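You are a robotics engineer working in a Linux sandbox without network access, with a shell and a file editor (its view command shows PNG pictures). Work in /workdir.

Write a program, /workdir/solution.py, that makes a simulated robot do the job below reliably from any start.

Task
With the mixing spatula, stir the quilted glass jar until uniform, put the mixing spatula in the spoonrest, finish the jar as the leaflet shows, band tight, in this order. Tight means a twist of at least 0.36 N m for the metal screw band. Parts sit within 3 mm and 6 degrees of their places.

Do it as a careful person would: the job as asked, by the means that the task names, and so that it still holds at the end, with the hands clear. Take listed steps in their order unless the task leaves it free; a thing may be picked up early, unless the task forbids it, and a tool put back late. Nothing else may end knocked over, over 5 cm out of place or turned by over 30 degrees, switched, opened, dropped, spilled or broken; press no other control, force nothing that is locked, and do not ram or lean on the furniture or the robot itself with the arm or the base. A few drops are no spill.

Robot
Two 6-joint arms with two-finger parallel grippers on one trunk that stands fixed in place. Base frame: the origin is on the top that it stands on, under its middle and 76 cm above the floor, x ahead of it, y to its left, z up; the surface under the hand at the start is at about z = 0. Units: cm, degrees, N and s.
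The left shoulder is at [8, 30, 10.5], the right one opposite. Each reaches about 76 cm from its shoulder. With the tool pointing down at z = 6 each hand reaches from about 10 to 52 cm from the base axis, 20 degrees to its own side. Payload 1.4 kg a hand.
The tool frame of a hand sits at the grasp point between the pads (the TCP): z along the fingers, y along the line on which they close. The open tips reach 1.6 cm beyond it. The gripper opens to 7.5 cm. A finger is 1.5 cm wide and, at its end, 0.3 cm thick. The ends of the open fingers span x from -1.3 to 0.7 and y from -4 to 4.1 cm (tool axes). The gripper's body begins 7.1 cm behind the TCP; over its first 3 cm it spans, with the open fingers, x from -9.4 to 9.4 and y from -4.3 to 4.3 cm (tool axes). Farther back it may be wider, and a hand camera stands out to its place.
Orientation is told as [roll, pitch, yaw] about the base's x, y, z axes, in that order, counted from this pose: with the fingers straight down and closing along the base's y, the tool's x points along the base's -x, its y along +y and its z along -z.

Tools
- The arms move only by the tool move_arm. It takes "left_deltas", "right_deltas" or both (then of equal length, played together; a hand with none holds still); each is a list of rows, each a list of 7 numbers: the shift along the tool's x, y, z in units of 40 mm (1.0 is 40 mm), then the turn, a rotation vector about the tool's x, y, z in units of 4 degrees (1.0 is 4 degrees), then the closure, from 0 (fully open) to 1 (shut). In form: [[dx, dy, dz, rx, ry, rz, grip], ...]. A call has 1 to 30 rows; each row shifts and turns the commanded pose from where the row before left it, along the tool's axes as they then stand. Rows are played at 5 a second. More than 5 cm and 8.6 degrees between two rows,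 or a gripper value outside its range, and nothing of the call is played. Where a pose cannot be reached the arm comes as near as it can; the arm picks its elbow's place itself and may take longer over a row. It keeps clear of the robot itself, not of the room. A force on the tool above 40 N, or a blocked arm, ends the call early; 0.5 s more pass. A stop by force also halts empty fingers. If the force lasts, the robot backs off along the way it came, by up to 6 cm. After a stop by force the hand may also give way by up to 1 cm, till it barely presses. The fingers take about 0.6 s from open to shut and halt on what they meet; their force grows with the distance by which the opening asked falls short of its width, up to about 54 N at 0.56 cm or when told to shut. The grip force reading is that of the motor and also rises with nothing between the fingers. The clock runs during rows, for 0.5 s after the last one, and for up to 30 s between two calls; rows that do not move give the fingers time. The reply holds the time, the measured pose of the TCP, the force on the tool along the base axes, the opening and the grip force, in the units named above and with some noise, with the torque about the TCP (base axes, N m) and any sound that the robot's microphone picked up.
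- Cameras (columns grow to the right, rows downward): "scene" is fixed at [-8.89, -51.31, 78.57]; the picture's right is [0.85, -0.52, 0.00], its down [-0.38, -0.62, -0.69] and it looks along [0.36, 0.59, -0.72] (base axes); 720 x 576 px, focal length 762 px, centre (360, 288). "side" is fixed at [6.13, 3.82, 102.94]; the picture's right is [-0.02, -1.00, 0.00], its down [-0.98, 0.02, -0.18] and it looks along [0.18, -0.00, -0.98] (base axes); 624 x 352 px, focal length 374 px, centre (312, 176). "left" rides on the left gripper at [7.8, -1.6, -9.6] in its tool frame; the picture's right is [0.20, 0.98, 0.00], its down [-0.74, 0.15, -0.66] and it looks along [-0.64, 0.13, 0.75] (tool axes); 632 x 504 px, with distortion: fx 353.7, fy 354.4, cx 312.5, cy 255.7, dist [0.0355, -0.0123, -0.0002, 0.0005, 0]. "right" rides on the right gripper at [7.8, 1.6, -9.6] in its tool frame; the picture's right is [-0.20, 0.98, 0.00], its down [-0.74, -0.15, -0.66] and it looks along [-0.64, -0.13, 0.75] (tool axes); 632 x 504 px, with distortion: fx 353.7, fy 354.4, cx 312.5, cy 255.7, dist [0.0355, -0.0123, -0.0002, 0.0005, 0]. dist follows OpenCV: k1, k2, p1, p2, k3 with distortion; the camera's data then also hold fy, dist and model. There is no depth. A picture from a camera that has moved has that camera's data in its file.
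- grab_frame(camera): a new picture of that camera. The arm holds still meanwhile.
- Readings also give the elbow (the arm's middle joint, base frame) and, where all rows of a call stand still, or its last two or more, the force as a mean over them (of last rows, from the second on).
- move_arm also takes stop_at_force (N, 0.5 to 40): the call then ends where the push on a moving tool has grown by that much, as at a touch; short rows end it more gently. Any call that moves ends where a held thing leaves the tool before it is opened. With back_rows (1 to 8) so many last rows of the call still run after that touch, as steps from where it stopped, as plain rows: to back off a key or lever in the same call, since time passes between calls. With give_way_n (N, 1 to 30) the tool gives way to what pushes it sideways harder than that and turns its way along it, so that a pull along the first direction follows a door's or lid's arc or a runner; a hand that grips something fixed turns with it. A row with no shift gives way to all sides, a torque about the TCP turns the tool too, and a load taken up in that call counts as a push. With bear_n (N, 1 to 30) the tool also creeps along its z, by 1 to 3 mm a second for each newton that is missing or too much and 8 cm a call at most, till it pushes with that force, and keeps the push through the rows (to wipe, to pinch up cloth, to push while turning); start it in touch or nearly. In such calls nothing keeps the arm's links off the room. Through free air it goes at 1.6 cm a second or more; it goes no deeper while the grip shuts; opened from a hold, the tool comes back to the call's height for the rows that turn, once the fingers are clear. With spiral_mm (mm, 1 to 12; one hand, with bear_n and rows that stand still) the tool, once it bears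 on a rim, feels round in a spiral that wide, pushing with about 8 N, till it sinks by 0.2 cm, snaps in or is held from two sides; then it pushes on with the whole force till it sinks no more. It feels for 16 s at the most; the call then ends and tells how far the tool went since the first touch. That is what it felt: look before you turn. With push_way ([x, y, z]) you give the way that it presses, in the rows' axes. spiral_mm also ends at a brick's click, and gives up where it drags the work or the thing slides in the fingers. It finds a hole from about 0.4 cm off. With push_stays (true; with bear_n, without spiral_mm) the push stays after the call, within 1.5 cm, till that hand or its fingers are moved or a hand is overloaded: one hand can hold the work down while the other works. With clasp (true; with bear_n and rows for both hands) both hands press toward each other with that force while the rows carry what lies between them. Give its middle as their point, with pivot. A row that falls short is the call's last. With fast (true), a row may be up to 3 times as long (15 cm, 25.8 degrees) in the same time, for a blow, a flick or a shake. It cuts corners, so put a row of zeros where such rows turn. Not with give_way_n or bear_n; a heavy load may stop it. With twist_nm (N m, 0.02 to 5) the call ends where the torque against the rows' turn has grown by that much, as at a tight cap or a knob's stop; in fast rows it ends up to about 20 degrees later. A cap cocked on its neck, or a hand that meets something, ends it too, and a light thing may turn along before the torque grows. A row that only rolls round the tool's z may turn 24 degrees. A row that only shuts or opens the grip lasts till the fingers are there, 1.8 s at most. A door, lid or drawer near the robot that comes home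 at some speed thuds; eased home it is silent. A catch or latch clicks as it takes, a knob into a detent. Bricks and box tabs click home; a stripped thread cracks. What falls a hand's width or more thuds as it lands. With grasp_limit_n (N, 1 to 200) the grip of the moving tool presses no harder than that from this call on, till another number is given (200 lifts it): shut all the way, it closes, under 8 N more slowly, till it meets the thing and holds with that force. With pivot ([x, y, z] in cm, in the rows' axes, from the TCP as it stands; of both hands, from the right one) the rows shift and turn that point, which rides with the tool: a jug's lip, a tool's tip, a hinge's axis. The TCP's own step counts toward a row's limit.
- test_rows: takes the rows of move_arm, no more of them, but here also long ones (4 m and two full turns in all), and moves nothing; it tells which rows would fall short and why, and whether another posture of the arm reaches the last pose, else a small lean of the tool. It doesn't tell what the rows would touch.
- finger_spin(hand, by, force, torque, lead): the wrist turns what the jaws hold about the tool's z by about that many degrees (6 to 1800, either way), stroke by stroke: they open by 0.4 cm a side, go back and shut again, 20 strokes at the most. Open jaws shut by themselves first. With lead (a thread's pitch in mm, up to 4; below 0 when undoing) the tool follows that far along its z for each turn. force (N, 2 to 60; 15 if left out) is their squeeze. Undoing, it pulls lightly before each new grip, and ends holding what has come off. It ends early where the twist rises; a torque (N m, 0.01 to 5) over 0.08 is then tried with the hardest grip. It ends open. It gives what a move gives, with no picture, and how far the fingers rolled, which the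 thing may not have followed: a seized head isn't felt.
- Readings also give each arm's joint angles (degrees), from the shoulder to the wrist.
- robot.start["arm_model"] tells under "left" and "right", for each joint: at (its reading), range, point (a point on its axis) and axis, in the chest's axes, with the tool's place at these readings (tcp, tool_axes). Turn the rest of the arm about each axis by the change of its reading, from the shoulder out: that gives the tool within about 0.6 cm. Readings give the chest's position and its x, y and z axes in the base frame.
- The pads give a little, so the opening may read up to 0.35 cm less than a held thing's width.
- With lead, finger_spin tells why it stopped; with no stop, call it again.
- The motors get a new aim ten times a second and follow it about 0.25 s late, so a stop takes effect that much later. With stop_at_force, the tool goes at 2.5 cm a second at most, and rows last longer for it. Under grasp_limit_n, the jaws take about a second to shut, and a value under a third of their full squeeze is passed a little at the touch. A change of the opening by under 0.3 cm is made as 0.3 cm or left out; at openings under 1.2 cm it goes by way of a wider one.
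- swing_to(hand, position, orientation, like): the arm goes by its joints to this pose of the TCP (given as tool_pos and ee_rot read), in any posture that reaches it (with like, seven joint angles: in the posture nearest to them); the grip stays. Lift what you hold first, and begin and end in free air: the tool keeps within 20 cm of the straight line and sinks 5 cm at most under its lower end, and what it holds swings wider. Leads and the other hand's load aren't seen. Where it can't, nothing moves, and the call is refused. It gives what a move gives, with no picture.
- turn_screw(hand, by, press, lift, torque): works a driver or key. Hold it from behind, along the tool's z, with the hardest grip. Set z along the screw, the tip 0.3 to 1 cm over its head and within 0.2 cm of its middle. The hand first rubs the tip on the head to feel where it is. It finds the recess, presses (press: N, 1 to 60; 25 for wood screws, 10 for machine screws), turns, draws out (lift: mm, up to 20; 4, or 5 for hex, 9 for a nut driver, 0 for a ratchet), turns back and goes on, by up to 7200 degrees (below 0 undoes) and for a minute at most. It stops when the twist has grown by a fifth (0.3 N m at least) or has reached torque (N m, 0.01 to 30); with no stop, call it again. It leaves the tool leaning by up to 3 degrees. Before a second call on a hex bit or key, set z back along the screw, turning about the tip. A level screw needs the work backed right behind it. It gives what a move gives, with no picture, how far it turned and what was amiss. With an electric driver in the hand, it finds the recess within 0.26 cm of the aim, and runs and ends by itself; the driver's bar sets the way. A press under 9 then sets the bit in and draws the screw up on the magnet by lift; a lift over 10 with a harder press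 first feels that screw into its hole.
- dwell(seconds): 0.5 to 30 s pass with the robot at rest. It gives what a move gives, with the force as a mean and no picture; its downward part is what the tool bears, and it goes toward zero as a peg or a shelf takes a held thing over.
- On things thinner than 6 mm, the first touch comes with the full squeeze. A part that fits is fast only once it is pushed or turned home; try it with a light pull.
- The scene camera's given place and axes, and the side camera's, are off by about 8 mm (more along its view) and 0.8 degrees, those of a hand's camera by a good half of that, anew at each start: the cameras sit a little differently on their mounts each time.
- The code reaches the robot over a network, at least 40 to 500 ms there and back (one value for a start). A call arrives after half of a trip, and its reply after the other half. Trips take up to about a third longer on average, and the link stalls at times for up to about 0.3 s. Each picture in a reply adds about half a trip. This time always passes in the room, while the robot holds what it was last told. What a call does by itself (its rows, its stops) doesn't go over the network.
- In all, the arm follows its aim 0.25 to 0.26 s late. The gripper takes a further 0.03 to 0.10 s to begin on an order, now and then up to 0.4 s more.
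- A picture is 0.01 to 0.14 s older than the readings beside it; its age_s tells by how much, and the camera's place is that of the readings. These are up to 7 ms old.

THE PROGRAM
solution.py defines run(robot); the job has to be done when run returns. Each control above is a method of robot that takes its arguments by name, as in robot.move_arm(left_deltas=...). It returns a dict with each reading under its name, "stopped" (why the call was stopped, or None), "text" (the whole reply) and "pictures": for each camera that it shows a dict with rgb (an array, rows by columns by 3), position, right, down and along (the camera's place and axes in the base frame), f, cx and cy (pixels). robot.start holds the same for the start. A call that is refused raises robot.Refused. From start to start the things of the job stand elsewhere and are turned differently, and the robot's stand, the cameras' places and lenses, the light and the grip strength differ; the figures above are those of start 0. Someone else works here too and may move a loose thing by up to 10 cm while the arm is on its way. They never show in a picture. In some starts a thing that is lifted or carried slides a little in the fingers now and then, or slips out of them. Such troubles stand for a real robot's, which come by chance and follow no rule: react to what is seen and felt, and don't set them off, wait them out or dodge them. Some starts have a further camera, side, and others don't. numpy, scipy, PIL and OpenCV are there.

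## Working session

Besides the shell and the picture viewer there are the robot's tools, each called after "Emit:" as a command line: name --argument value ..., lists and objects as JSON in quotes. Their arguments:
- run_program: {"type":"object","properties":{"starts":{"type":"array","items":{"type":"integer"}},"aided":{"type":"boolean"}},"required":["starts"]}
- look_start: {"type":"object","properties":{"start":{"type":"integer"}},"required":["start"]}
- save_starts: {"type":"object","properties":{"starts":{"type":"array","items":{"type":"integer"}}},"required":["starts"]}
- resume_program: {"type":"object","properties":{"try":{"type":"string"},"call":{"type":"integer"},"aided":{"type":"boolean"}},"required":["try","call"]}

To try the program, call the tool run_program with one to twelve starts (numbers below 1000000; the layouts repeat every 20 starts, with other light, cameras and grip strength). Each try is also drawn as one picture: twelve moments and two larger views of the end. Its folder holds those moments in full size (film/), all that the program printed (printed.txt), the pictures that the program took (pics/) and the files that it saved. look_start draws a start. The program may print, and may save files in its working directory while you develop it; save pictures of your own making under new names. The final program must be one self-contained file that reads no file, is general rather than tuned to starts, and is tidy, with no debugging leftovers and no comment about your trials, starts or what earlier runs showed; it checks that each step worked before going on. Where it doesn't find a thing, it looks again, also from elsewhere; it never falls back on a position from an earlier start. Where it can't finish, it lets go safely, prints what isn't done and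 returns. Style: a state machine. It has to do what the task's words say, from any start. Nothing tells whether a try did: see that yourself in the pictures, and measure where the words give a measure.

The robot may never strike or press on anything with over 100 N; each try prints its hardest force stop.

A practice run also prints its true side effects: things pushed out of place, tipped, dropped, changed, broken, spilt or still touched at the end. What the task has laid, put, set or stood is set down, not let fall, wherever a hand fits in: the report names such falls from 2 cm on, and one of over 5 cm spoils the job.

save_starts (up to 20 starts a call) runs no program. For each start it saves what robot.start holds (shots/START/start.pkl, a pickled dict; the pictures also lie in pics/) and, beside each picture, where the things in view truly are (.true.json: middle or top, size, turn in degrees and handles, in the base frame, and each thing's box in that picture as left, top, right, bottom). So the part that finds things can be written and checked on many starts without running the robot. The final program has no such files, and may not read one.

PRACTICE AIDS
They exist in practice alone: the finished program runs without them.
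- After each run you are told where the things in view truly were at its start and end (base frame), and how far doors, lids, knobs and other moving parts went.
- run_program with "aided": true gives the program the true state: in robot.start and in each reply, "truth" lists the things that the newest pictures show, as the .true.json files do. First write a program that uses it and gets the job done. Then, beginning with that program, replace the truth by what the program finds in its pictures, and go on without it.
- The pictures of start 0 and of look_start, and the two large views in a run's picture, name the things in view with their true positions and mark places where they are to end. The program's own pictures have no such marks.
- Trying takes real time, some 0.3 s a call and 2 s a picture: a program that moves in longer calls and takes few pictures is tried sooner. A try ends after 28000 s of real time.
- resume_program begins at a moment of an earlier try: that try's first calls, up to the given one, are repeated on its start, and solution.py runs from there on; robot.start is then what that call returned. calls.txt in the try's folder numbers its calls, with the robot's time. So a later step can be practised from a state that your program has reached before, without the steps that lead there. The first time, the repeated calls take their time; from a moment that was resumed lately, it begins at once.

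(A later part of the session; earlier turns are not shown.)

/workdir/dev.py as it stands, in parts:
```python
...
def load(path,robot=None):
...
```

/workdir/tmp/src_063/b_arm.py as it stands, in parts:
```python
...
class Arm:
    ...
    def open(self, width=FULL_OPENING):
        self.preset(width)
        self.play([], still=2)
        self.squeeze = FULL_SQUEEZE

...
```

Emit:
run_program --starts '[72,73,74,75,76,77,78,79,80,81,82,83]'

```text
start 72: the program ran to its end; ended at 882 s after 442 calls; force stops 0; side effects: none; picture: runs/063_start72/film.png
truly, at the start (base frame, cm): mixing spatula middle [15.8, -14.9, 0.3], turned 12.0 degrees; quilted glass jar middle [31.1, 5.1, 5.1], turned -90.0 degrees; spoonrest inside top [42.0, -7.5, 0.4], turned -90.0 degrees; flat metal lid middle [21.3, 14.4, 2.1], turned -111.0 degrees; round scrub label middle [43.4, 30.4, 3.9], turned -90.0 degrees; jar collar middle [42.2, 12.1, 1.7], turned -90.0 degrees; small wooden scoop middle [46.6, 24.0, 4.5], turned -90.0 degrees; essential oil vial middle [46.6, 18.5, 3.6], turned -90.0 degrees; metal screw band middle [28.5, 24.9, 0.8], turned -60.0 degrees; jar finishing board middle [43.0, 19.5, 2.0], turned -90.0 degrees; lid middle [33.5, 41.5, 7.5], turned -80.0 degrees; vanilla cap middle [26.0, 34.5, 9.8], turned -78.0 degrees; lavender oil bottle middle [33.5, 41.5, 4.0], turned -80.0 degrees; medium measuring spoon middle [30.9, -25.0, 0.6], turned 7.0 degrees; small measuring spoon middle [29.1, -29.9, 0.5], turned -2.0 degrees; vanilla extract bottle middle [26.0, 34.5, 5.1], turned -78.0 degrees
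truly, at the end (base frame, cm): mixing spatula middle [41.8, -7.7, 0.7], turned 90.0 degrees; quilted glass jar middle [31.1, 5.5, 5.1], turned -87.0 degrees; spoonrest inside top [42.0, -7.5, 0.4], turned -90.0 degrees; flat metal lid middle [31.2, 5.5, 10.2], turned -122.0 degrees; round scrub label middle [31.2, 5.5, 10.4], turned -92.0 degrees; jar collar middle [31.2, 5.4, 10.0], turned -90.0 degrees; small wooden scoop middle [31.2, 0.6, 10.2], turned -90.0 degrees; essential oil vial middle [31.2, 10.3, 9.8], turned -88.0 degrees; metal screw band middle [31.1, 5.5, 9.7], turned 105.0 degrees; vanilla cap middle [26.0, 34.5, 9.8], turned -78.0 degrees; vanilla extract bottle middle [26.0, 34.5, 5.1], turned -78.0 degrees; lid middle [33.5, 41.5, 7.5], turned -80.0 degrees; lavender oil bottle middle [33.5, 41.5, 4.0], turned -80.0 degrees; small measuring spoon middle [29.1, -29.9, 0.5], turned -2.0 degrees; medium measuring spoon middle [30.9, -25.0, 0.6], turned 7.0 degrees; lid middle [30.0, 48.5, 7.5], turned -105.0 degrees
truly, parts that move: kitchen scale tare button slides from 0 (shut) to 2 (open) mm: -0 at the start, -0 to -0 on the way, -0 at the end
The jar is finished.

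start 73: the program ran to its end; ended at 992 s after 449 calls; force stops 0; side effects: none; picture: runs/063_start73/film.png
truly, at the start (base frame, cm): mixing spatula middle [25.8, -16.3, 0.3], turned 2.0 degrees; quilted glass jar middle [31.1, 5.1, 5.1], turned -90.0 degrees; spoonrest inside top [42.0, -7.5, 0.4], turned -90.0 degrees; flat metal lid middle [25.6, 14.4, 2.1], turned -93.0 degrees; round scrub label middle [43.4, 30.4, 3.9], turned -90.0 degrees; jar collar middle [42.2, 12.1, 1.7], turned -90.0 degrees; small wooden scoop middle [46.6, 24.0, 4.5], turned -90.0 degrees; essential oil vial middle [46.6, 18.5, 3.6], turned -90.0 degrees; metal screw band middle [28.5, 24.9, 0.8], turned -60.0 degrees; jar finishing board middle [43.0, 19.5, 2.0], turned -90.0 degrees; lid middle [33.5, 41.5, 7.5], turned -80.0 degrees; vanilla cap middle [26.0, 34.5, 9.8], turned -78.0 degrees; medium measuring spoon middle [30.9, -25.0, 0.6], turned 7.0 degrees; lavender oil bottle middle [33.5, 41.5, 4.0], turned -80.0 degrees; small measuring spoon middle [29.1, -29.9, 0.5], turned -2.0 degrees; vanilla extract bottle middle [26.0, 34.5, 5.1], turned -78.0 degrees
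truly, at the end (base frame, cm): mixing spatula middle [42.0, -7.6, 0.7], turned 91.0 degrees; quilted glass jar middle [30.9, 5.6, 5.1], turned -92.0 degrees; spoonrest inside top [42.0, -7.5, 0.4], turned -90.0 degrees; flat metal lid middle [30.9, 5.6, 10.2], turned 52.0 degrees; round scrub label middle [31.0, 5.6, 10.4], turned -82.0 degrees; jar collar middle [30.9, 5.5, 10.0], turned -88.0 degrees; small wooden scoop middle [31.1, 0.6, 10.2], turned -88.0 degrees; essential oil vial middle [30.7, 10.4, 9.8], turned -90.0 degrees; metal screw band middle [30.9, 5.6, 9.7], turned 2.0 degrees; vanilla cap middle [26.0, 34.5, 9.8], turned -78.0 degrees; vanilla extract bottle middle [26.0, 34.5, 5.1], turned -78.0 degrees; lid middle [33.5, 41.5, 7.5], turned -80.0 degrees; small measuring spoon middle [29.1, -29.9, 0.5], turned -2.0 degrees; medium measuring spoon middle [30.9, -25.0, 0.6], turned 7.0 degrees; lavender oil bottle middle [33.5, 41.5, 4.0], turned -80.0 degrees; lid middle [30.0, 48.5, 7.5], turned -105.0 degrees
truly, parts that move: kitchen scale tare button slides from 0 (shut) to 2 (open) mm: -0 at the start, -0 to -0 on the way, -0 at the end
  the spatula is no longer where it was
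The jar is finished.

start 74: the program ran to its end; ended at 985 s after 449 calls; force stops 0; side effects: none; picture: runs/063_start74/film.png
truly, at the start (base frame, cm): mixing spatula middle [14.2, -15.1, 0.3], turned 22.0 degrees; quilted glass jar middle [31.1, 5.1, 5.1], turned -90.0 degrees; spoonrest inside top [42.0, -7.5, 0.4], turned -90.0 degrees; flat metal lid middle [20.1, 19.4, 2.1], turned -91.0 degrees; round scrub label middle [43.4, 30.4, 3.9], turned -90.0 degrees; jar collar middle [42.2, 12.1, 1.7], turned -90.0 degrees; small wooden scoop middle [46.6, 24.0, 4.5], turned -90.0 degrees; essential oil vial middle [46.6, 18.5, 3.6], turned -90.0 degrees; metal screw band middle [28.5, 24.9, 0.8], turned -60.0 degrees; jar finishing board middle [43.0, 19.5, 2.0], turned -90.0 degrees; lid middle [33.5, 41.5, 7.5], turned -80.0 degrees; vanilla cap middle [26.0, 34.5, 9.8], turned -78.0 degrees; medium measuring spoon middle [30.9, -25.0, 0.6], turned 7.0 degrees; small measuring spoon middle [29.1, -29.9, 0.5], turned -2.0 degrees; lavender oil bottle middle [33.5, 41.5, 4.0], turned -80.0 degrees; vanilla extract bottle middle [26.0, 34.5, 5.1], turned -78.0 degrees
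truly, at the end (base frame, cm): mixing spatula middle [41.7, -7.3, 0.7], turned 91.0 degrees; quilted glass jar middle [31.2, 5.8, 5.1], turned -89.0 degrees; spoonrest inside top [42.0, -7.5, 0.4], turned -90.0 degrees; flat metal lid middle [31.2, 5.8, 10.2], turned -106.0 degrees; round scrub label middle [31.2, 5.8, 10.4], turned -96.0 degrees; jar collar middle [31.2, 5.8, 10.0], turned -92.0 degrees; small wooden scoop middle [31.0, 0.9, 10.2], turned -92.0 degrees; essential oil vial middle [31.4, 10.6, 9.8], turned -90.0 degrees; metal screw band middle [31.2, 5.8, 9.7], turned 23.0 degrees; vanilla cap middle [26.0, 34.5, 9.8], turned -78.0 degrees; vanilla extract bottle middle [26.0, 34.5, 5.1], turned -78.0 degrees; lid middle [33.5, 41.5, 7.5], turned -80.0 degrees; small measuring spoon middle [29.1, -29.9, 0.5], turned -2.0 degrees; medium measuring spoon middle [30.9, -25.0, 0.6], turned 7.0 degrees; lavender oil bottle middle [33.5, 41.5, 4.0], turned -80.0 degrees; lid middle [30.0, 48.5, 7.5], turned -105.0 degrees
truly, parts that move: kitchen scale tare button slides from 0 (shut) to 2 (open) mm: -0 at the start, -0 to -0 on the way, -0 at the end
The jar is finished.

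start 75: the program ran to its end; ended at 1136 s after 502 calls; force stops 0; side effects: none; picture: runs/063_start75/film.png
truly, at the start (base frame, cm): mixing spatula middle [22.6, -16.6, 0.3], turned -19.0 degrees; quilted glass jar middle [31.1, 5.1, 5.1], turned -90.0 degrees; spoonrest inside top [42.0, -7.5, 0.4], turned -90.0 degrees; flat metal lid middle [25.3, 14.9, 2.1], turned -106.0 degrees; round scrub label middle [43.4, 30.4, 3.9], turned -90.0 degrees; jar collar middle [42.2, 12.1, 1.7], turned -90.0 degrees; small wooden scoop middle [46.6, 24.0, 4.5], turned -90.0 degrees; essential oil vial middle [46.6, 18.5, 3.6], turned -90.0 degrees; metal screw band middle [28.5, 24.9, 0.8], turned -60.0 degrees; jar finishing board middle [43.0, 19.5, 2.0], turned -90.0 degrees; lid middle [33.5, 41.5, 7.5], turned -80.0 degrees; vanilla cap middle [26.0, 34.5, 9.8], turned -78.0 degrees; medium measuring spoon middle [30.9, -25.0, 0.6], turned 7.0 degrees; small measuring spoon middle [29.1, -29.9, 0.5], turned -2.0 degrees; lavender oil bottle middle [33.5, 41.5, 4.0], turned -80.0 degrees; vanilla extract bottle middle [26.0, 34.5, 5.1], turned -78.0 degrees
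truly, at the end (base frame, cm): mixing spatula middle [41.8, -7.5, 0.7], turned 89.0 degrees; quilted glass jar middle [31.0, 5.3, 5.1], turned -91.0 degrees; spoonrest inside top [42.0, -7.5, 0.4], turned -90.0 degrees; flat metal lid middle [31.0, 5.3, 10.2], turned -116.0 degrees; round scrub label middle [31.0, 5.4, 10.4], turned -91.0 degrees; jar collar middle [31.0, 5.2, 10.0], turned -92.0 degrees; small wooden scoop middle [30.8, 0.4, 10.2], turned -92.0 degrees; essential oil vial middle [31.2, 10.1, 9.8], turned -91.0 degrees; metal screw band middle [31.0, 5.3, 9.7], turned 23.0 degrees; vanilla cap middle [26.0, 34.5, 9.8], turned -78.0 degrees; vanilla extract bottle middle [26.0, 34.5, 5.1], turned -78.0 degrees; lid middle [33.5, 41.5, 7.5], turned -80.0 degrees; small measuring spoon middle [29.1, -29.9, 0.5], turned -2.0 degrees; medium measuring spoon middle [30.9, -25.0, 0.6], turned 7.0 degrees; lavender oil bottle middle [33.5, 41.5, 4.0], turned -80.0 degrees; lid middle [30.0, 48.5, 7.5], turned -105.0 degrees
  the spatula is no longer where it was
  the spatula does not lie in the hand as it should
The jar is finished.

start 76: the program ran to its end; ended at 822 s after 424 calls; force stops 0; side effects: none; picture: runs/063_start76/film.png
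truly, at the start (base frame, cm): mixing spatula middle [21.4, -16.1, 0.3], turned 4.0 degrees; quilted glass jar middle [31.1, 5.1, 5.1], turned -90.0 degrees; spoonrest inside top [42.0, -7.5, 0.4], turned -90.0 degrees; flat metal lid middle [23.2, 14.7, 2.1], turned -66.0 degrees; round scrub label middle [43.4, 30.4, 3.9], turned -90.0 degrees; jar collar middle [42.2, 12.1, 1.7], turned -90.0 degrees; small wooden scoop middle [46.6, 24.0, 4.5], turned -90.0 degrees; essential oil vial middle [46.6, 18.5, 3.6], turned -90.0 degrees; metal screw band middle [28.5, 24.9, 0.8], turned -60.0 degrees; jar finishing board middle [43.0, 19.5, 2.0], turned -90.0 degrees; lid middle [33.5, 41.5, 7.5], turned -80.0 degrees; vanilla cap middle [26.0, 34.5, 9.8], turned -78.0 degrees; medium measuring spoon middle [30.9, -25.0, 0.6], turned 7.0 degrees; small measuring spoon middle [29.1, -29.9, 0.5], turned -2.0 degrees; lavender oil bottle middle [33.5, 41.5, 4.0], turned -80.0 degrees; vanilla extract bottle middle [26.0, 34.5, 5.1], turned -78.0 degrees
truly, at the end (base frame, cm): mixing spatula middle [42.0, -7.7, 0.7], turned 91.0 degrees; quilted glass jar middle [31.0, 5.6, 5.1], turned -91.0 degrees; spoonrest inside top [42.0, -7.5, 0.4], turned -90.0 degrees; flat metal lid middle [31.0, 5.7, 10.2], turned -63.0 degrees; round scrub label middle [31.0, 5.7, 10.4], turned -88.0 degrees; jar collar middle [31.0, 5.6, 10.0], turned -91.0 degrees; small wooden scoop middle [30.8, 0.7, 10.2], turned -91.0 degrees; essential oil vial middle [31.1, 10.4, 9.8], turned -90.0 degrees; metal screw band middle [31.0, 5.6, 9.7], turned 17.0 degrees; vanilla cap middle [26.0, 34.5, 9.8], turned -78.0 degrees; vanilla extract bottle middle [26.0, 34.5, 5.1], turned -78.0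 degrees; lid middle [33.5, 41.5, 7.5], turned -80.0 degrees; small measuring spoon middle [29.1, -29.9, 0.5], turned -2.0 degrees; medium measuring spoon middle [30.9, -25.0, 0.6], turned 7.0 degrees; lavender oil bottle middle [33.5, 41.5, 4.0], turned -80.0 degrees; lid middle [30.0, 48.5, 7.5], turned -105.0 degrees
The jar is finished.

start 77: the program ran to its end; ended at 902 s after 467 calls; force stops 0; side effects: none; picture: runs/063_start77/film.png
truly, at the start (base frame, cm): mixing spatula middle [18.4, -19.3, 0.3], turned 0.0 degrees; quilted glass jar middle [31.1, 5.1, 5.1], turned -90.0 degrees; spoonrest inside top [42.0, -7.5, 0.4], turned -90.0 degrees; flat metal lid middle [22.0, 14.5, 2.1], turned -95.0 degrees; round scrub label middle [43.4, 30.4, 3.9], turned -90.0 degrees; jar collar middle [42.2, 12.1, 1.7], turned -90.0 degrees; small wooden scoop middle [46.6, 24.0, 4.5], turned -90.0 degrees; essential oil vial middle [46.6, 18.5, 3.6], turned -90.0 degrees; metal screw band middle [28.5, 24.9, 0.8], turned -60.0 degrees; jar finishing board middle [43.0, 19.5, 2.0], turned -90.0 degrees; lid middle [33.5, 41.5, 7.5], turned -80.0 degrees; vanilla cap middle [26.0, 34.5, 9.8], turned -78.0 degrees; medium measuring spoon middle [30.9, -25.0, 0.6], turned 7.0 degrees; small measuring spoon middle [29.1, -29.9, 0.5], turned -2.0 degrees; lavender oil bottle middle [33.5, 41.5, 4.0], turned -80.0 degrees; vanilla extract bottle middle [26.0, 34.5, 5.1], turned -78.0 degrees
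truly, at the end (base frame, cm): mixing spatula middle [41.8, -7.7, 0.7], turned 90.0 degrees; quilted glass jar middle [31.0, 5.3, 5.1], turned -91.0 degrees; spoonrest inside top [42.0, -7.5, 0.4], turned -90.0 degrees; flat metal lid middle [31.0, 5.4, 10.2], turned -98.0 degrees; round scrub label middle [31.0, 5.4, 10.4], turned -89.0 degrees; jar collar middle [31.0, 5.3, 10.0], turned -88.0 degrees; small wooden scoop middle [31.1, 0.5, 10.2], turned -86.0 degrees; essential oil vial middle [30.9, 10.2, 9.8], turned -89.0 degrees; metal screw band middle [31.0, 5.3, 9.7], turned 11.0 degrees; vanilla cap middle [26.0, 34.5, 9.8], turned -78.0 degrees; vanilla extract bottle middle [26.0, 34.5, 5.1], turned -78.0 degrees; lid middle [33.5, 41.5, 7.5], turned -80.0 degrees; small measuring spoon middle [29.1, -29.9, 0.5], turned -2.0 degrees; medium measuring spoon middle [30.9, -25.0, 0.6], turned 7.0 degrees; lavender oil bottle middle [33.5, 41.5, 4.0], turned -80.0 degrees; lid middle [30.0, 48.5, 7.5], turned -105.0 degrees
  the spatula is no longer where it was
The jar is finished.

start 78: the program ran to its end; ended at 811 s after 407 calls; force stops 0; side effects: none; picture: runs/063_start78/film.png
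truly, at the start (base frame, cm): mixing spatula middle [24.2, -15.8, 0.3], turned 6.0 degrees; quilted glass jar middle [31.1, 5.1, 5.1], turned -90.0 degrees; spoonrest inside top [42.0, -7.5, 0.4], turned -90.0 degrees; flat metal lid middle [23.6, 14.2, 2.1], turned -82.0 degrees; round scrub label middle [43.4, 30.4, 3.9], turned -90.0 degrees; jar collar middle [42.2, 12.1, 1.7], turned -90.0 degrees; small wooden scoop middle [46.6, 24.0, 4.5], turned -90.0 degrees; essential oil vial middle [46.6, 18.5, 3.6], turned -90.0 degrees; metal screw band middle [28.5, 24.9, 0.8], turned -60.0 degrees; jar finishing board middle [43.0, 19.5, 2.0], turned -90.0 degrees; lid middle [33.5, 41.5, 7.5], turned -80.0 degrees; vanilla cap middle [26.0, 34.5, 9.8], turned -78.0 degrees; medium measuring spoon middle [30.9, -25.0, 0.6], turned 7.0 degrees; small measuring spoon middle [29.1, -29.9, 0.5], turned -2.0 degrees; lavender oil bottle middle [33.5, 41.5, 4.0], turned -80.0 degrees; vanilla extract bottle middle [26.0, 34.5, 5.1], turned -78.0 degrees
truly, at the end (base frame, cm): mixing spatula middle [41.9, -7.4, 0.7], turned 88.0 degrees; quilted glass jar middle [31.3, 5.8, 5.1], turned -83.0 degrees; spoonrest inside top [42.0, -7.5, 0.4], turned -90.0 degrees; flat metal lid middle [31.3, 5.9, 10.2], turned -78.0 degrees; round scrub label middle [31.3, 5.9, 10.4], turned -89.0 degrees; jar collar middle [31.3, 5.7, 10.0], turned -87.0 degrees; small wooden scoop middle [31.6, 0.9, 10.1], turned -87.0 degrees; essential oil vial middle [31.0, 10.6, 9.8], turned -89.0 degrees; metal screw band middle [31.3, 5.8, 9.7], turned 25.0 degrees; vanilla cap middle [26.0, 34.5, 9.8], turned -78.0 degrees; vanilla extract bottle middle [26.0, 34.5, 5.1], turned -78.0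 degrees; lid middle [33.5, 41.5, 7.5], turned -80.0 degrees; small measuring spoon middle [29.1, -29.9, 0.5], turned -2.0 degrees; medium measuring spoon middle [30.9, -25.0, 0.6], turned 7.0 degrees; lavender oil bottle middle [33.5, 41.5, 4.0], turned -80.0 degrees; lid middle [30.0, 48.5, 7.5], turned -105.0 degrees
The jar is finished.

start 79: the program ran to its end; ended at 926 s after 434 calls; force stops 0; side effects: none; picture: runs/063_start79/film.png
truly, at the start (base frame, cm): mixing spatula middle [23.8, -18.1, 0.3], turned 2.0 degrees; quilted glass jar middle [31.1, 5.1, 5.1], turned -90.0 degrees; spoonrest inside top [42.0, -7.5, 0.4], turned -90.0 degrees; flat metal lid middle [21.3, 15.6, 2.1], turned -88.0 degrees; round scrub label middle [43.4, 30.4, 3.9], turned -90.0 degrees; jar collar middle [42.2, 12.1, 1.7], turned -90.0 degrees; small wooden scoop middle [46.6, 24.0, 4.5], turned -90.0 degrees; essential oil vial middle [46.6, 18.5, 3.6], turned -90.0 degrees; metal screw band middle [28.5, 24.9, 0.8], turned -60.0 degrees; jar finishing board middle [43.0, 19.5, 2.0], turned -90.0 degrees; lid middle [33.5, 41.5, 7.5], turned -80.0 degrees; vanilla cap middle [26.0, 34.5, 9.8], turned -78.0 degrees; medium measuring spoon middle [30.9, -25.0, 0.6], turned 7.0 degrees; small measuring spoon middle [29.1, -29.9, 0.5], turned -2.0 degrees; lavender oil bottle middle [33.5, 41.5, 4.0], turned -80.0 degrees; vanilla extract bottle middle [26.0, 34.5, 5.1], turned -78.0 degrees
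truly, at the end (base frame, cm): mixing spatula middle [41.7, -7.7, 0.7], turned 89.0 degrees; quilted glass jar middle [31.2, 5.7, 5.1], turned -90.0 degrees; spoonrest inside top [42.0, -7.5, 0.4], turned -90.0 degrees; flat metal lid middle [31.1, 5.7, 10.2], turned -78.0 degrees; round scrub label middle [31.1, 5.7, 10.4], turned -87.0 degrees; jar collar middle [31.2, 5.7, 10.0], turned -89.0 degrees; small wooden scoop middle [31.3, 0.8, 10.2], turned -88.0 degrees; essential oil vial middle [31.1, 10.5, 9.8], turned -90.0 degrees; metal screw band middle [31.2, 5.7, 9.7], turned 113.0 degrees; vanilla cap middle [26.0, 34.5, 9.8], turned -78.0 degrees; vanilla extract bottle middle [26.0, 34.5, 5.1], turned -78.0 degrees; lid middle [33.5, 41.5, 7.5], turned -80.0 degrees; small measuring spoon middle [29.1, -29.9, 0.5], turned -2.0 degrees; medium measuring spoon middle [30.9, -25.0, 0.6], turned 7.0 degrees; lavender oil bottle middle [33.5, 41.5, 4.0], turned -80.0 degrees; lid middle [30.0, 48.5, 7.5], turned -105.0 degrees
truly, parts that move: kitchen scale tare button slides from 0 (shut) to 2 (open) mm: -0 at the start, -0 to -0 on the way, -0 at the end
The jar is finished.

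start 80: the program ran to its end; ended at 914 s after 448 calls; force stops 0; side effects: none; picture: runs/063_start80/film.png
truly, at the start (base frame, cm): mixing spatula middle [16.3, -14.1, 0.3], turned -16.0 degrees; quilted glass jar middle [31.1, 5.1, 5.1], turned -90.0 degrees; spoonrest inside top [42.0, -7.5, 0.4], turned -90.0 degrees; flat metal lid middle [21.0, 13.7, 2.1], turned -93.0 degrees; round scrub label middle [43.4, 30.4, 3.9], turned -90.0 degrees; jar collar middle [42.2, 12.1, 1.7], turned -90.0 degrees; small wooden scoop middle [46.6, 24.0, 4.5], turned -90.0 degrees; essential oil vial middle [46.6, 18.5, 3.6], turned -90.0 degrees; metal screw band middle [28.5, 24.9, 0.8], turned -60.0 degrees; jar finishing board middle [43.0, 19.5, 2.0], turned -90.0 degrees; lid middle [33.5, 41.5, 7.5], turned -80.0 degrees; vanilla cap middle [26.0, 34.5, 9.8], turned -78.0 degrees; medium measuring spoon middle [30.9, -25.0, 0.6], turned 7.0 degrees; small measuring spoon middle [29.1, -29.9, 0.5], turned -2.0 degrees; lavender oil bottle middle [33.5, 41.5, 4.0], turned -80.0 degrees; vanilla extract bottle middle [26.0, 34.5, 5.1], turned -78.0 degrees
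truly, at the end (base frame, cm): mixing spatula middle [42.0, -7.3, 0.7], turned 91.0 degrees; quilted glass jar middle [31.7, 5.9, 5.1], turned -90.0 degrees; spoonrest inside top [42.0, -7.5, 0.4], turned -90.0 degrees; flat metal lid middle [31.7, 5.9, 10.2], turned -11.0 degrees; round scrub label middle [31.7, 5.9, 10.4], turned -97.0 degrees; jar collar middle [31.7, 5.8, 10.0], turned -90.0 degrees; small wooden scoop middle [31.6, 1.0, 10.1], turned -90.0 degrees; essential oil vial middle [31.7, 10.7, 9.8], turned -90.0 degrees; metal screw band middle [31.7, 5.9, 9.7], turned -12.0 degrees; vanilla cap middle [26.0, 34.5, 9.8], turned -78.0 degrees; vanilla extract bottle middle [26.0, 34.5, 5.1], turned -78.0 degrees; lid middle [33.5, 41.5, 7.5], turned -80.0 degrees; small measuring spoon middle [29.1, -29.9, 0.5], turned -2.0 degrees; medium measuring spoon middle [30.9, -25.0, 0.6], turned 7.0 degrees; lavender oil bottle middle [33.5, 41.5, 4.0], turned -80.0 degrees; lid middle [30.0, 48.5, 7.5], turned -105.0 degrees
truly, parts that move: kitchen scale tare button slides from 0 (shut) to 2 (open) mm: -0 at the start, -0 to -0 on the way, -0 at the end
The jar is finished.

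start 81: the program ran to its end; ended at 913 s after 460 calls; force stops 0; side effects: none; picture: runs/063_start81/film.png
truly, at the start (base frame, cm): mixing spatula middle [25.9, -13.3, 0.3], turned -12.0 degrees; quilted glass jar middle [31.1, 5.1, 5.1], turned -90.0 degrees; spoonrest inside top [42.0, -7.5, 0.4], turned -90.0 degrees; flat metal lid middle [21.4, 16.1, 2.1], turned -90.0 degrees; round scrub label middle [43.2, 30.9, 3.9], turned -91.0 degrees; jar collar middle [41.8, 12.6, 1.7], turned -91.0 degrees; small wooden scoop middle [46.4, 24.5, 4.5], turned -91.0 degrees; essential oil vial middle [46.3, 19.0, 3.6], turned -91.0 degrees; metal screw band middle [28.5, 24.9, 0.8], turned -60.0 degrees; jar finishing board middle [42.7, 20.0, 2.0], turned -91.0 degrees; lid middle [33.5, 41.5, 7.5], turned -80.0 degrees; vanilla cap middle [26.0, 34.5, 9.8], turned -78.0 degrees; medium measuring spoon middle [30.9, -25.0, 0.6], turned 7.0 degrees; small measuring spoon middle [29.1, -29.9, 0.5], turned -2.0 degrees; lavender oil bottle middle [33.5, 41.5, 4.0], turned -80.0 degrees; vanilla extract bottle middle [26.0, 34.5, 5.1], turned -78.0 degrees
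truly, at the end (base frame, cm): mixing spatula middle [41.7, -7.8, 0.7], turned 89.0 degrees; quilted glass jar middle [31.1, 5.8, 5.1], turned -91.0 degrees; spoonrest inside top [42.0, -7.5, 0.4], turned -90.0 degrees; flat metal lid middle [31.2, 5.9, 10.2], turned -87.0 degrees; round scrub label middle [31.2, 5.8, 10.4], turned -88.0 degrees; jar collar middle [31.2, 5.9, 10.0], turned -89.0 degrees; small wooden scoop middle [31.3, 1.0, 10.2], turned -89.0 degrees; essential oil vial middle [31.1, 10.7, 9.8], turned -91.0 degrees; metal screw band middle [31.1, 5.8, 9.7], turned 115.0 degrees; vanilla cap middle [26.0, 34.5, 9.8], turned -78.0 degrees; vanilla extract bottle middle [26.0, 34.5, 5.1], turned -78.0 degrees; lid middle [33.5, 41.5, 7.5], turned -80.0 degrees; small measuring spoon middle [29.1, -29.9, 0.5], turned -2.0 degrees; medium measuring spoon middle [30.9, -25.0, 0.6], turned 7.0 degrees; lavender oil bottle middle [33.5, 41.5, 4.0], turned -80.0 degrees; lid middle [30.0, 48.5, 7.5], turned -105.0 degrees
truly, parts that move: kitchen scale tare button slides from 0 (shut) to 2 (open) mm: -0 at the start, -0 to -0 on the way, -0 at the end
  the collar slipped out of the hand
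The jar is finished.

start 82: the program ran to its end; ended at 927 s after 469 calls; force stops 0; side effects: none; picture: runs/063_start82/film.png
truly, at the start (base frame, cm): mixing spatula middle [17.6, -14.3, 0.3], turned -10.0 degrees; quilted glass jar middle [31.1, 5.1, 5.1], turned -90.0 degrees; spoonrest inside top [42.0, -7.5, 0.4], turned -90.0 degrees; flat metal lid middle [20.5, 13.7, 2.1], turned -82.0 degrees; round scrub label middle [43.4, 30.4, 3.9], turned -90.0 degrees; jar collar middle [42.2, 12.1, 1.7], turned -90.0 degrees; small wooden scoop middle [46.6, 24.0, 4.5], turned -90.0 degrees; essential oil vial middle [46.6, 18.5, 3.6], turned -90.0 degrees; metal screw band middle [28.5, 24.9, 0.8], turned -60.0 degrees; jar finishing board middle [43.0, 19.5, 2.0], turned -90.0 degrees; lid middle [33.5, 41.5, 7.5], turned -80.0 degrees; vanilla cap middle [26.0, 34.5, 9.8], turned -78.0 degrees; medium measuring spoon middle [30.9, -25.0, 0.6], turned 7.0 degrees; small measuring spoon middle [29.1, -29.9, 0.5], turned -2.0 degrees; lavender oil bottle middle [33.5, 41.5, 4.0], turned -80.0 degrees; vanilla extract bottle middle [26.0, 34.5, 5.1], turned -78.0 degrees
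truly, at the end (base frame, cm): mixing spatula middle [42.1, -7.3, 0.7], turned 87.0 degrees; quilted glass jar middle [31.1, 5.4, 5.1], turned -92.0 degrees; spoonrest inside top [42.0, -7.5, 0.4], turned -90.0 degrees; flat metal lid middle [31.1, 5.4, 10.2], turned 5.0 degrees; round scrub label middle [31.1, 5.4, 10.4], turned -90.0 degrees; jar collar middle [31.1, 5.4, 10.0], turned -88.0 degrees; small wooden scoop middle [31.3, 0.5, 10.2], turned -88.0 degrees; essential oil vial middle [30.9, 10.3, 9.8], turned -88.0 degrees; metal screw band middle [31.1, 5.4, 9.7], turned 33.0 degrees; vanilla cap middle [26.0, 34.5, 9.8], turned -78.0 degrees; vanilla extract bottle middle [26.0, 34.5, 5.1], turned -78.0 degrees; lid middle [33.5, 41.5, 7.5], turned -80.0 degrees; small measuring spoon middle [29.1, -29.9, 0.5], turned -2.0 degrees; medium measuring spoon middle [30.9, -25.0, 0.6], turned 7.0 degrees; lavender oil bottle middle [33.5, 41.5, 4.0], turned -80.0 degrees; lid middle [30.0, 48.5, 7.5], turned -105.0 degrees
truly, parts that move: kitchen scale tare button slides from 0 (shut) to 2 (open) mm: -0 at the start, -0 to -0 on the way, -0 at the end
  the collar is no longer where it was
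The jar is finished.

start 83: the program ran to its end; ended at 801 s after 408 calls; force stops 0; side effects: none; picture: runs/063_start83/film.png
truly, at the start (base frame, cm): mixing spatula middle [28.2, -18.2, 0.3], turned 1.0 degrees; quilted glass jar middle [31.1, 5.1, 5.1], turned -90.0 degrees; spoonrest inside top [42.0, -7.5, 0.4], turned -90.0 degrees; flat metal lid middle [22.7, 14.5, 2.1], turned -71.0 degrees; round scrub label middle [43.4, 30.4, 3.9], turned -90.0 degrees; jar collar middle [42.2, 12.1, 1.7], turned -90.0 degrees; small wooden scoop middle [46.6, 24.0, 4.5], turned -90.0 degrees; essential oil vial middle [46.6, 18.5, 3.6], turned -90.0 degrees; metal screw band middle [28.5, 24.9, 0.8], turned -60.0 degrees; jar finishing board middle [43.0, 19.5, 2.0], turned -90.0 degrees; lid middle [33.5, 41.5, 7.5], turned -80.0 degrees; vanilla cap middle [26.0, 34.5, 9.8], turned -78.0 degrees; medium measuring spoon middle [30.9, -25.0, 0.6], turned 7.0 degrees; small measuring spoon middle [29.1, -29.9, 0.5], turned -2.0 degrees; lavender oil bottle middle [33.5, 41.5, 4.0], turned -80.0 degrees; vanilla extract bottle middle [26.0, 34.5, 5.1], turned -78.0 degrees
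truly, at the end (base frame, cm): mixing spatula middle [41.9, -7.8, 0.7], turned 91.0 degrees; quilted glass jar middle [31.1, 5.7, 5.1], turned -89.0 degrees; spoonrest inside top [42.0, -7.5, 0.4], turned -90.0 degrees; flat metal lid middle [31.1, 5.7, 10.2], turned -68.0 degrees; round scrub label middle [31.1, 5.7, 10.4], turned -88.0 degrees; jar collar middle [31.1, 5.7, 10.0], turned -87.0 degrees; small wooden scoop middle [31.3, 0.8, 10.1], turned -87.0 degrees; essential oil vial middle [30.9, 10.5, 9.8], turned -90.0 degrees; metal screw band middle [31.1, 5.7, 9.7], turned 31.0 degrees; vanilla cap middle [26.0, 34.5, 9.8], turned -78.0 degrees; vanilla extract bottle middle [26.0, 34.5, 5.1], turned -78.0 degrees; lid middle [33.5, 41.5, 7.5], turned -80.0 degrees; small measuring spoon middle [29.1, -29.9, 0.5], turned -2.0 degrees; medium measuring spoon middle [30.9, -25.0, 0.6], turned 7.0 degrees; lavender oil bottle middle [33.5, 41.5, 4.0], turned -80.0 degrees; lid middle [30.0, 48.5, 7.5], turned -105.0 degrees
truly, parts that move: kitchen scale tare button slides from 0 (shut) to 2 (open) mm: -0 at the start, -0 to -0 on the way, -0 at the end
The jar is finished.
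```

```bash
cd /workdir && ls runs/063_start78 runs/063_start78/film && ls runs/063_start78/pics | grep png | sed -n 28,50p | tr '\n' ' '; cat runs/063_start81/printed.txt
```

```text
runs/063_start78:
calls.txt
film
film.png
pics
printed.txt
solution.py

runs/063_start78/film:
00_0s.png
01_23s.png
02_58s.png
03_81s.png
04_134s.png
05_202s.png
06_253s.png
07_354s.png
08_441s.png
09_545s.png
10_754s.png
11_811s.png
067_right.png 069_right.png 072_right.png 074_right.png 076_right.png 083_right.png 085_right.png 095_left.png 098_left.png 105_left.png 114_left.png 124_left.png 133_left.png 143_right.png 151_right.png 155_left.png 157_left.png 165_left.png 174_left.png 176_left.png 186_left.png 189_left.png 199_left.png   the collar slipped out of the hand
The jar is finished.
```

View /workdir/runs/063_start81/film.png

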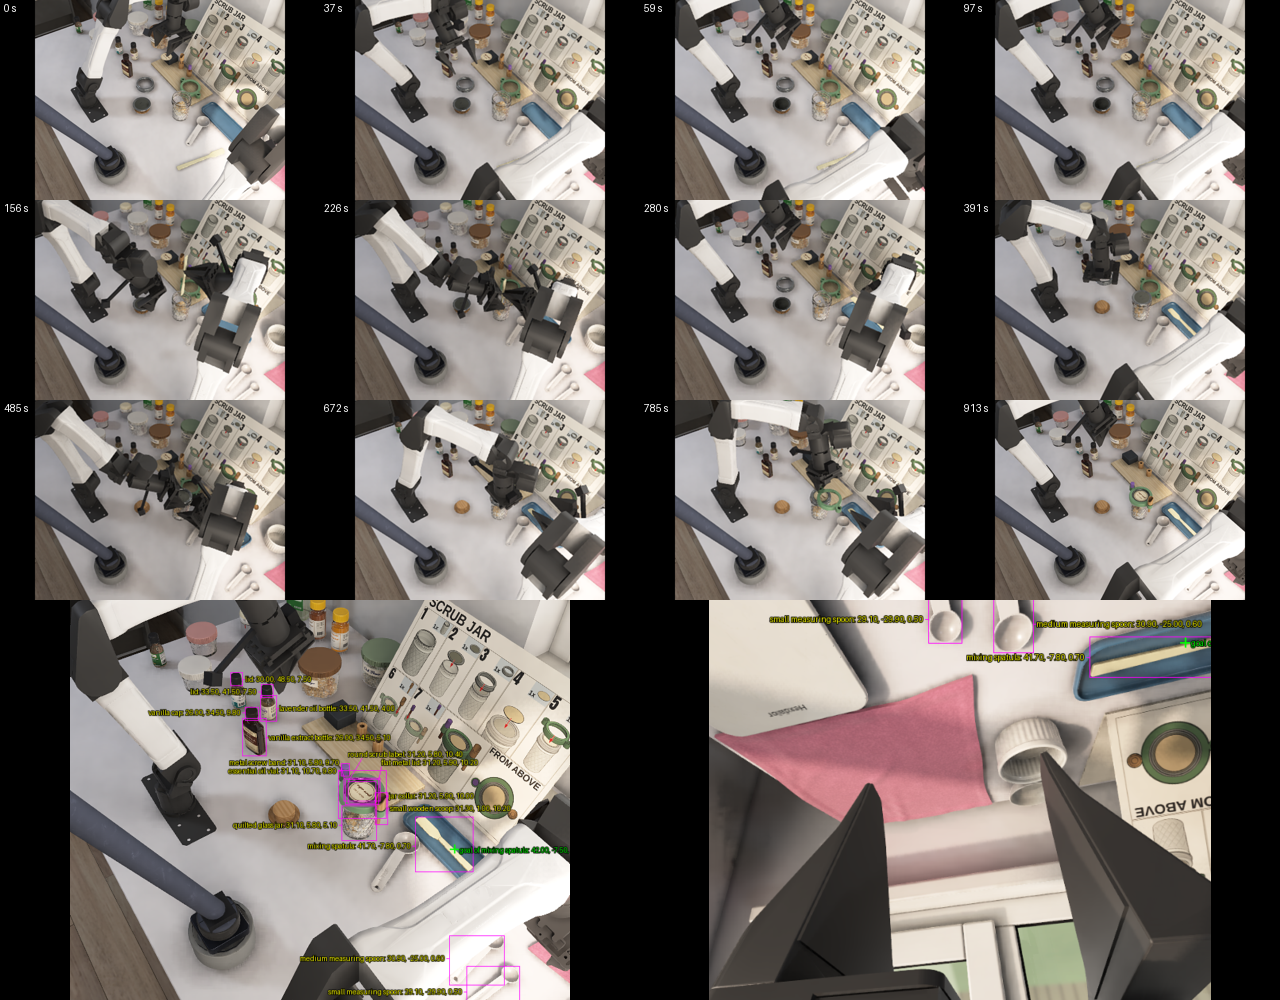

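```bash
cd /workdir && cat mont.py && cat > tmp/j1.py <<'E'
import sys,glob,json,os,cv2,numpy as np
def crop(f,P,half,size=300):
    j=json.load(open(f[:-4]+'.json'));im=cv2.imread(f)
    R=np.array([j['right'],j['down'],j['along']]);l=R@(np.array(P)-j['position']);u=l[:2]/l[2]*j['f']+(j['cx'],j['cy']);h=half/l[2]*j['f'];s=size/2/h
    return cv2.warpAffine(im,np.array([[s,0,size/2-s*u[0]],[0,s,size/2-s*u[1]]]),(size,size),flags=cv2.INTER_CUBIC)
if __name__=='__main__':
    r=sys.argv[1];fs=[f'runs/{r}/pics/{n}.png' for n in sys.argv[2:]]
    ims=[crop(f,(31.1,5.3,4.5),5,380) for f in fs]
    for im,f in zip(ims,fs): cv2.putText(im,os.path.basename(f)[:-4],(4,14),0,.5,(0,0,255),1)
    while len(ims)%3: ims.append(0*ims[0])
    cv2.imwrite('tmp/a.png',np.vstack([np.hstack(ims[i:i+3]) for i in range(0,len(ims),3)]))
E
ls runs/063_start78/pics | grep png | sed -n 50,66p | tr '\n' ' '; python tmp/j1.py 063_start78 095_left 098_left 105_left 114_left 124_left 133_left 165_left 174_left 176_left
```

```text
import cv2,numpy as np
def montage(ims,cols,w,path='tmp/a.png',labels=None):
    if not ims: return
    h=int(max(i.shape[0]*w/i.shape[1] for i in ims));out=[]
    for k,im in enumerate(ims):
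        t=np.zeros((h,w,3),np.uint8);hh=int(im.shape[0]*w/im.shape[1])
        t[:hh]=cv2.resize(np.ascontiguousarray(im),(w,hh),interpolation=cv2.INTER_AREA if w<im.shape[1] else cv2.INTER_CUBIC)
        cv2.putText(t,str(labels[k] if labels is not None else k),(4,16),0,0.55,(255,0,0),2);out.append(t)
    while len(out)%cols: out.append(np.zeros_like(out[0]))
    cv2.imwrite(path,np.vstack([np.hstack(out[i:i+cols]) for i in range(0,len(out),cols)])[:,:,::-1])
199_left.png 203_left.png 205_left.png 212_left.png 224_left.png 228_right.png 310_left.png 319_left.png 323_right.png 325_left.png 326_right.png 329_left.png 330_right.png 333_left.png 334_right.png 369_right.png 373_left.png 
```

View /workdir/tmp/a.png

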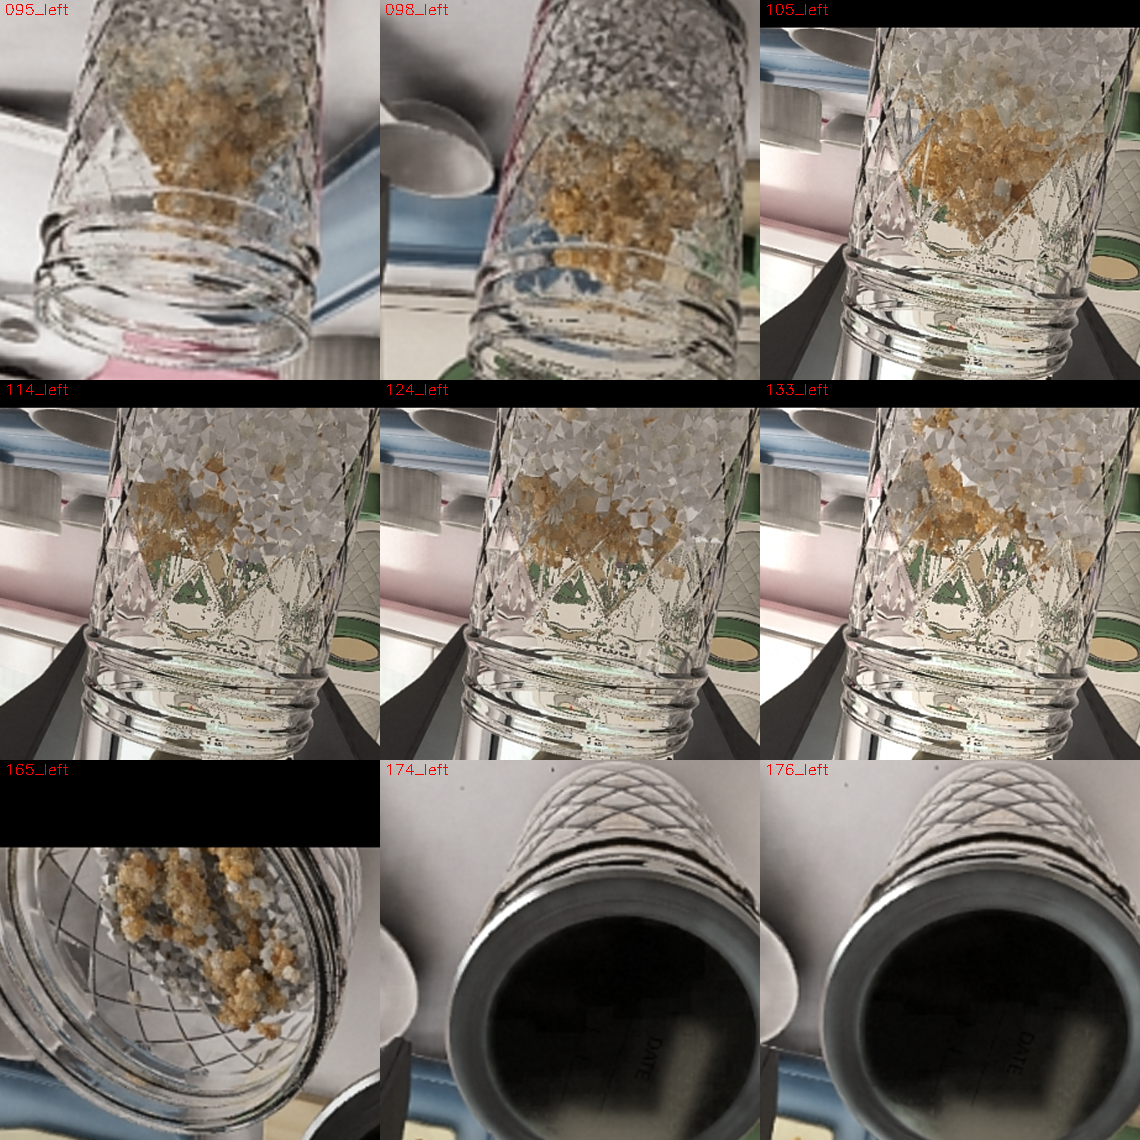

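```bash
cd /workdir && cat mix2.py && ls runs | grep -E '^05[3-5]' | tr '\n' ' ' && ls runs/055_start* | head -40 && nproc
```

```text
from stirlab import *
pi=np.pi
def circ(rows,turns,a,b,lead=0,z=0):
    an=np.linspace(0,2*pi*abs(turns),int(rows*abs(turns))+1);r=np.minimum(1,np.minimum(an,an[::-1])/3);an=an*np.sign(turns);s=np.sign(turns)
    return r[:,None]*np.c_[a*np.cos(an),b*np.sin(an),z+0*an,-lead*s*np.sin(an),lead*s*np.cos(an)]
def liss(n,a,pa,b,pb,ph=0):
    k=np.arange(n+1);r=np.minimum(1,np.minimum(k,k[::-1])/2)
    return r[:,None]*np.c_[a*np.sin(2*pi*k/pa+ph),b*np.sin(2*pi*k/pb),0*k,0*k,0*k]
def pts(L): return np.array([list(p)+[0]*(5-len(p)) for p in L],float)
def chop(k):
    g=np.random.default_rng(k);L=[]
    for i in range(5):
        y,n=g.uniform(-1,1,2)*(1.0,1.9);L+=[(y,n,6),(y,n,6),(y,n,3),(y,n,0),(-y*.5,-n*.3,0),(-y*.5,-n*.3,3)]
    return pts([(0,0,3)]+L[:-1])
def fold(k):
    s=(-1)**k;L=[]
    for y in(-.7,.7,0): L+=[(y,2.2*s,0),(y,2.4*s,1),(y,2.3*s,5.5),(y,0,6),(y,-2.3*s,6),(y,-2.3*s,3),(y,-2.3*s,0),(y,-2*s,0),(y,0,0)]
    return pts(L)
def perform(arm,P):
    F=arm.target@arm.hold@pose(Spatula.tip);A=np.c_[F[:3,1],F[:3,2],Z]
    if np.abs(P[:,3:]).max()>0:
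        arm.follow([pose(F[:3,3]+A@p[:3],turn(np.cross(A[:,:2]@p[3:5],Z))@F[:3,:3])@pose(-Spatula.tip)@inverse(arm.hold) for p in P])
    else:
        J=np.radians(arm.levers(arm.goal,apply(arm.hold,Spatula.tip)))[:3];T=arm.target
        arm.play([arm.posture(shifted(T,p[2]*Z),arm.goal)+np.r_[A[:,:2]@p[:2]@np.linalg.inv(J),0,0,0] for p in P])
def shares(top,wall):
    out=[]
    for im,m in((top,np.hypot(*np.mgrid[-1:1:1j*top.shape[0],-1:1:1j*top.shape[1]])<.7),(wall,np.ones(wall.shape[:2],bool))):
        c=np.log(cv2.GaussianBlur(im,(0,0),1.5)+np.float32(5));w=(c[...,0]-c[...,2])[m];w=w-np.percentile(w,8);out+=[(w>.3).mean(),w.mean()]
    return np.round(out,3)
def mix(bench,rounds,tip=1.2):
    left,right=bench.arms;R=bench.rig.robot;yaw=side_yaw(bench);tops=[];walls=[]
    right.travel(bench.overhand(upright_spatula(bench,12)))
    bench.measure_held(right,side_views(bench),(0.4,0.3,0.5,0,4,2));hold_neck(bench);jar=bench.places[Jar][:3,3]
    def look():
        U=upright_spatula(bench,11.5);a=(U@right.hold)[:3,1];a=a*np.sign(a[0])
        right.move(U,shifted(U,7*a),speed=12,still=1);top=plane(right.look(),jar+5*Z,X,Y,(-3.3,3.3),(-3.3,3.3),30,0);right.move(U,speed=12)
        u=unrolled(left.look(),yaw);tops.append(top);walls.append(u[60:200]);log('look',R.t,shares(top,u[125:195]),tipT(R),time.strftime('%T'))
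        pickle.dump((tops,walls),open('mix.pkl','wb'))
    look()
    for calls in rounds:
        right.move(upright_spatula(bench,tip+1.5),speed=12);right.move(upright_spatula(bench,tip),speed=5)
        for P in calls: perform(right,P)
        look()
    left.press(0,left.push_point);left.open();left.shift(-5*direction(yaw))
def rounds(f,sizes=(1,1,2,4)):
    k=itertools.count();return [[f(next(k)) for _ in range(n)] for n in sizes]
PAT={1:rounds(lambda k:circ(7,4*(-1)**k,2,2.8)),2:rounds(lambda k:circ(4,7*(-1)**k,2.3,3.2)),3:rounds(lambda k:liss(29,1,29,3,6,k)),
 4:rounds(lambda k:circ(9,3*(-1)**k,1.6,2.2,9)),6:rounds(lambda k:circ(9,3*(-1)**k,1.6,2.2,-9)),7:rounds(chop),9:rounds(fold),10:rounds(lambda k:circ(5,5.8,1.1,1.5)),11:rounds(lambda k:liss(29,2.2,4,1.3,29))}
def main(robot,PAT=PAT,tip=1.2):
    s=which(robot)
    STATES['stir']=(lambda b,t:mix(b,PAT[s],tip),Spatula,'lay the spatula in the spoonrest')
    go(robot,until='take the lid',scene=False)
def sheet(run,starts):
    rows=[]
    for s in starts:
        try: t,w=pickle.load(open(f'/workdir/runs/{run}_start{s}/mix.pkl','rb'))
        except Exception: continue
        ims=[cv2.resize(i,(170,170)) for i in t]+[cv2.resize(i,(243,170)) for i in w[-2:]];cv2.putText(ims[0],str(s),(3,18),0,.7,(255,0,0),2);rows.append(ims)
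    row(rows)
053_start14 054_start1 054_start2 054_start3 055_start1 055_start10 055_start11 055_start2 055_start3 055_start4 055_start6 055_start7 055_start9 runs/055_start1:
c0.pkl
c120.pkl
c62.pkl
c72.pkl
calls.txt
film.png
fits.pkl
log.txt
mix.pkl
printed.txt
solution.py

runs/055_start10:
c0.pkl
c122.pkl
c62.pkl
c73.pkl
calls.txt
film.png
fits.pkl
log.txt
mix.pkl
printed.txt
solution.py

runs/055_start11:
c0.pkl
c124.pkl
c62.pkl
c75.pkl
calls.txt
film.png
fits.pkl
log.txt
mix.pkl
printed.txt
solution.py

runs/055_start2:
2
```

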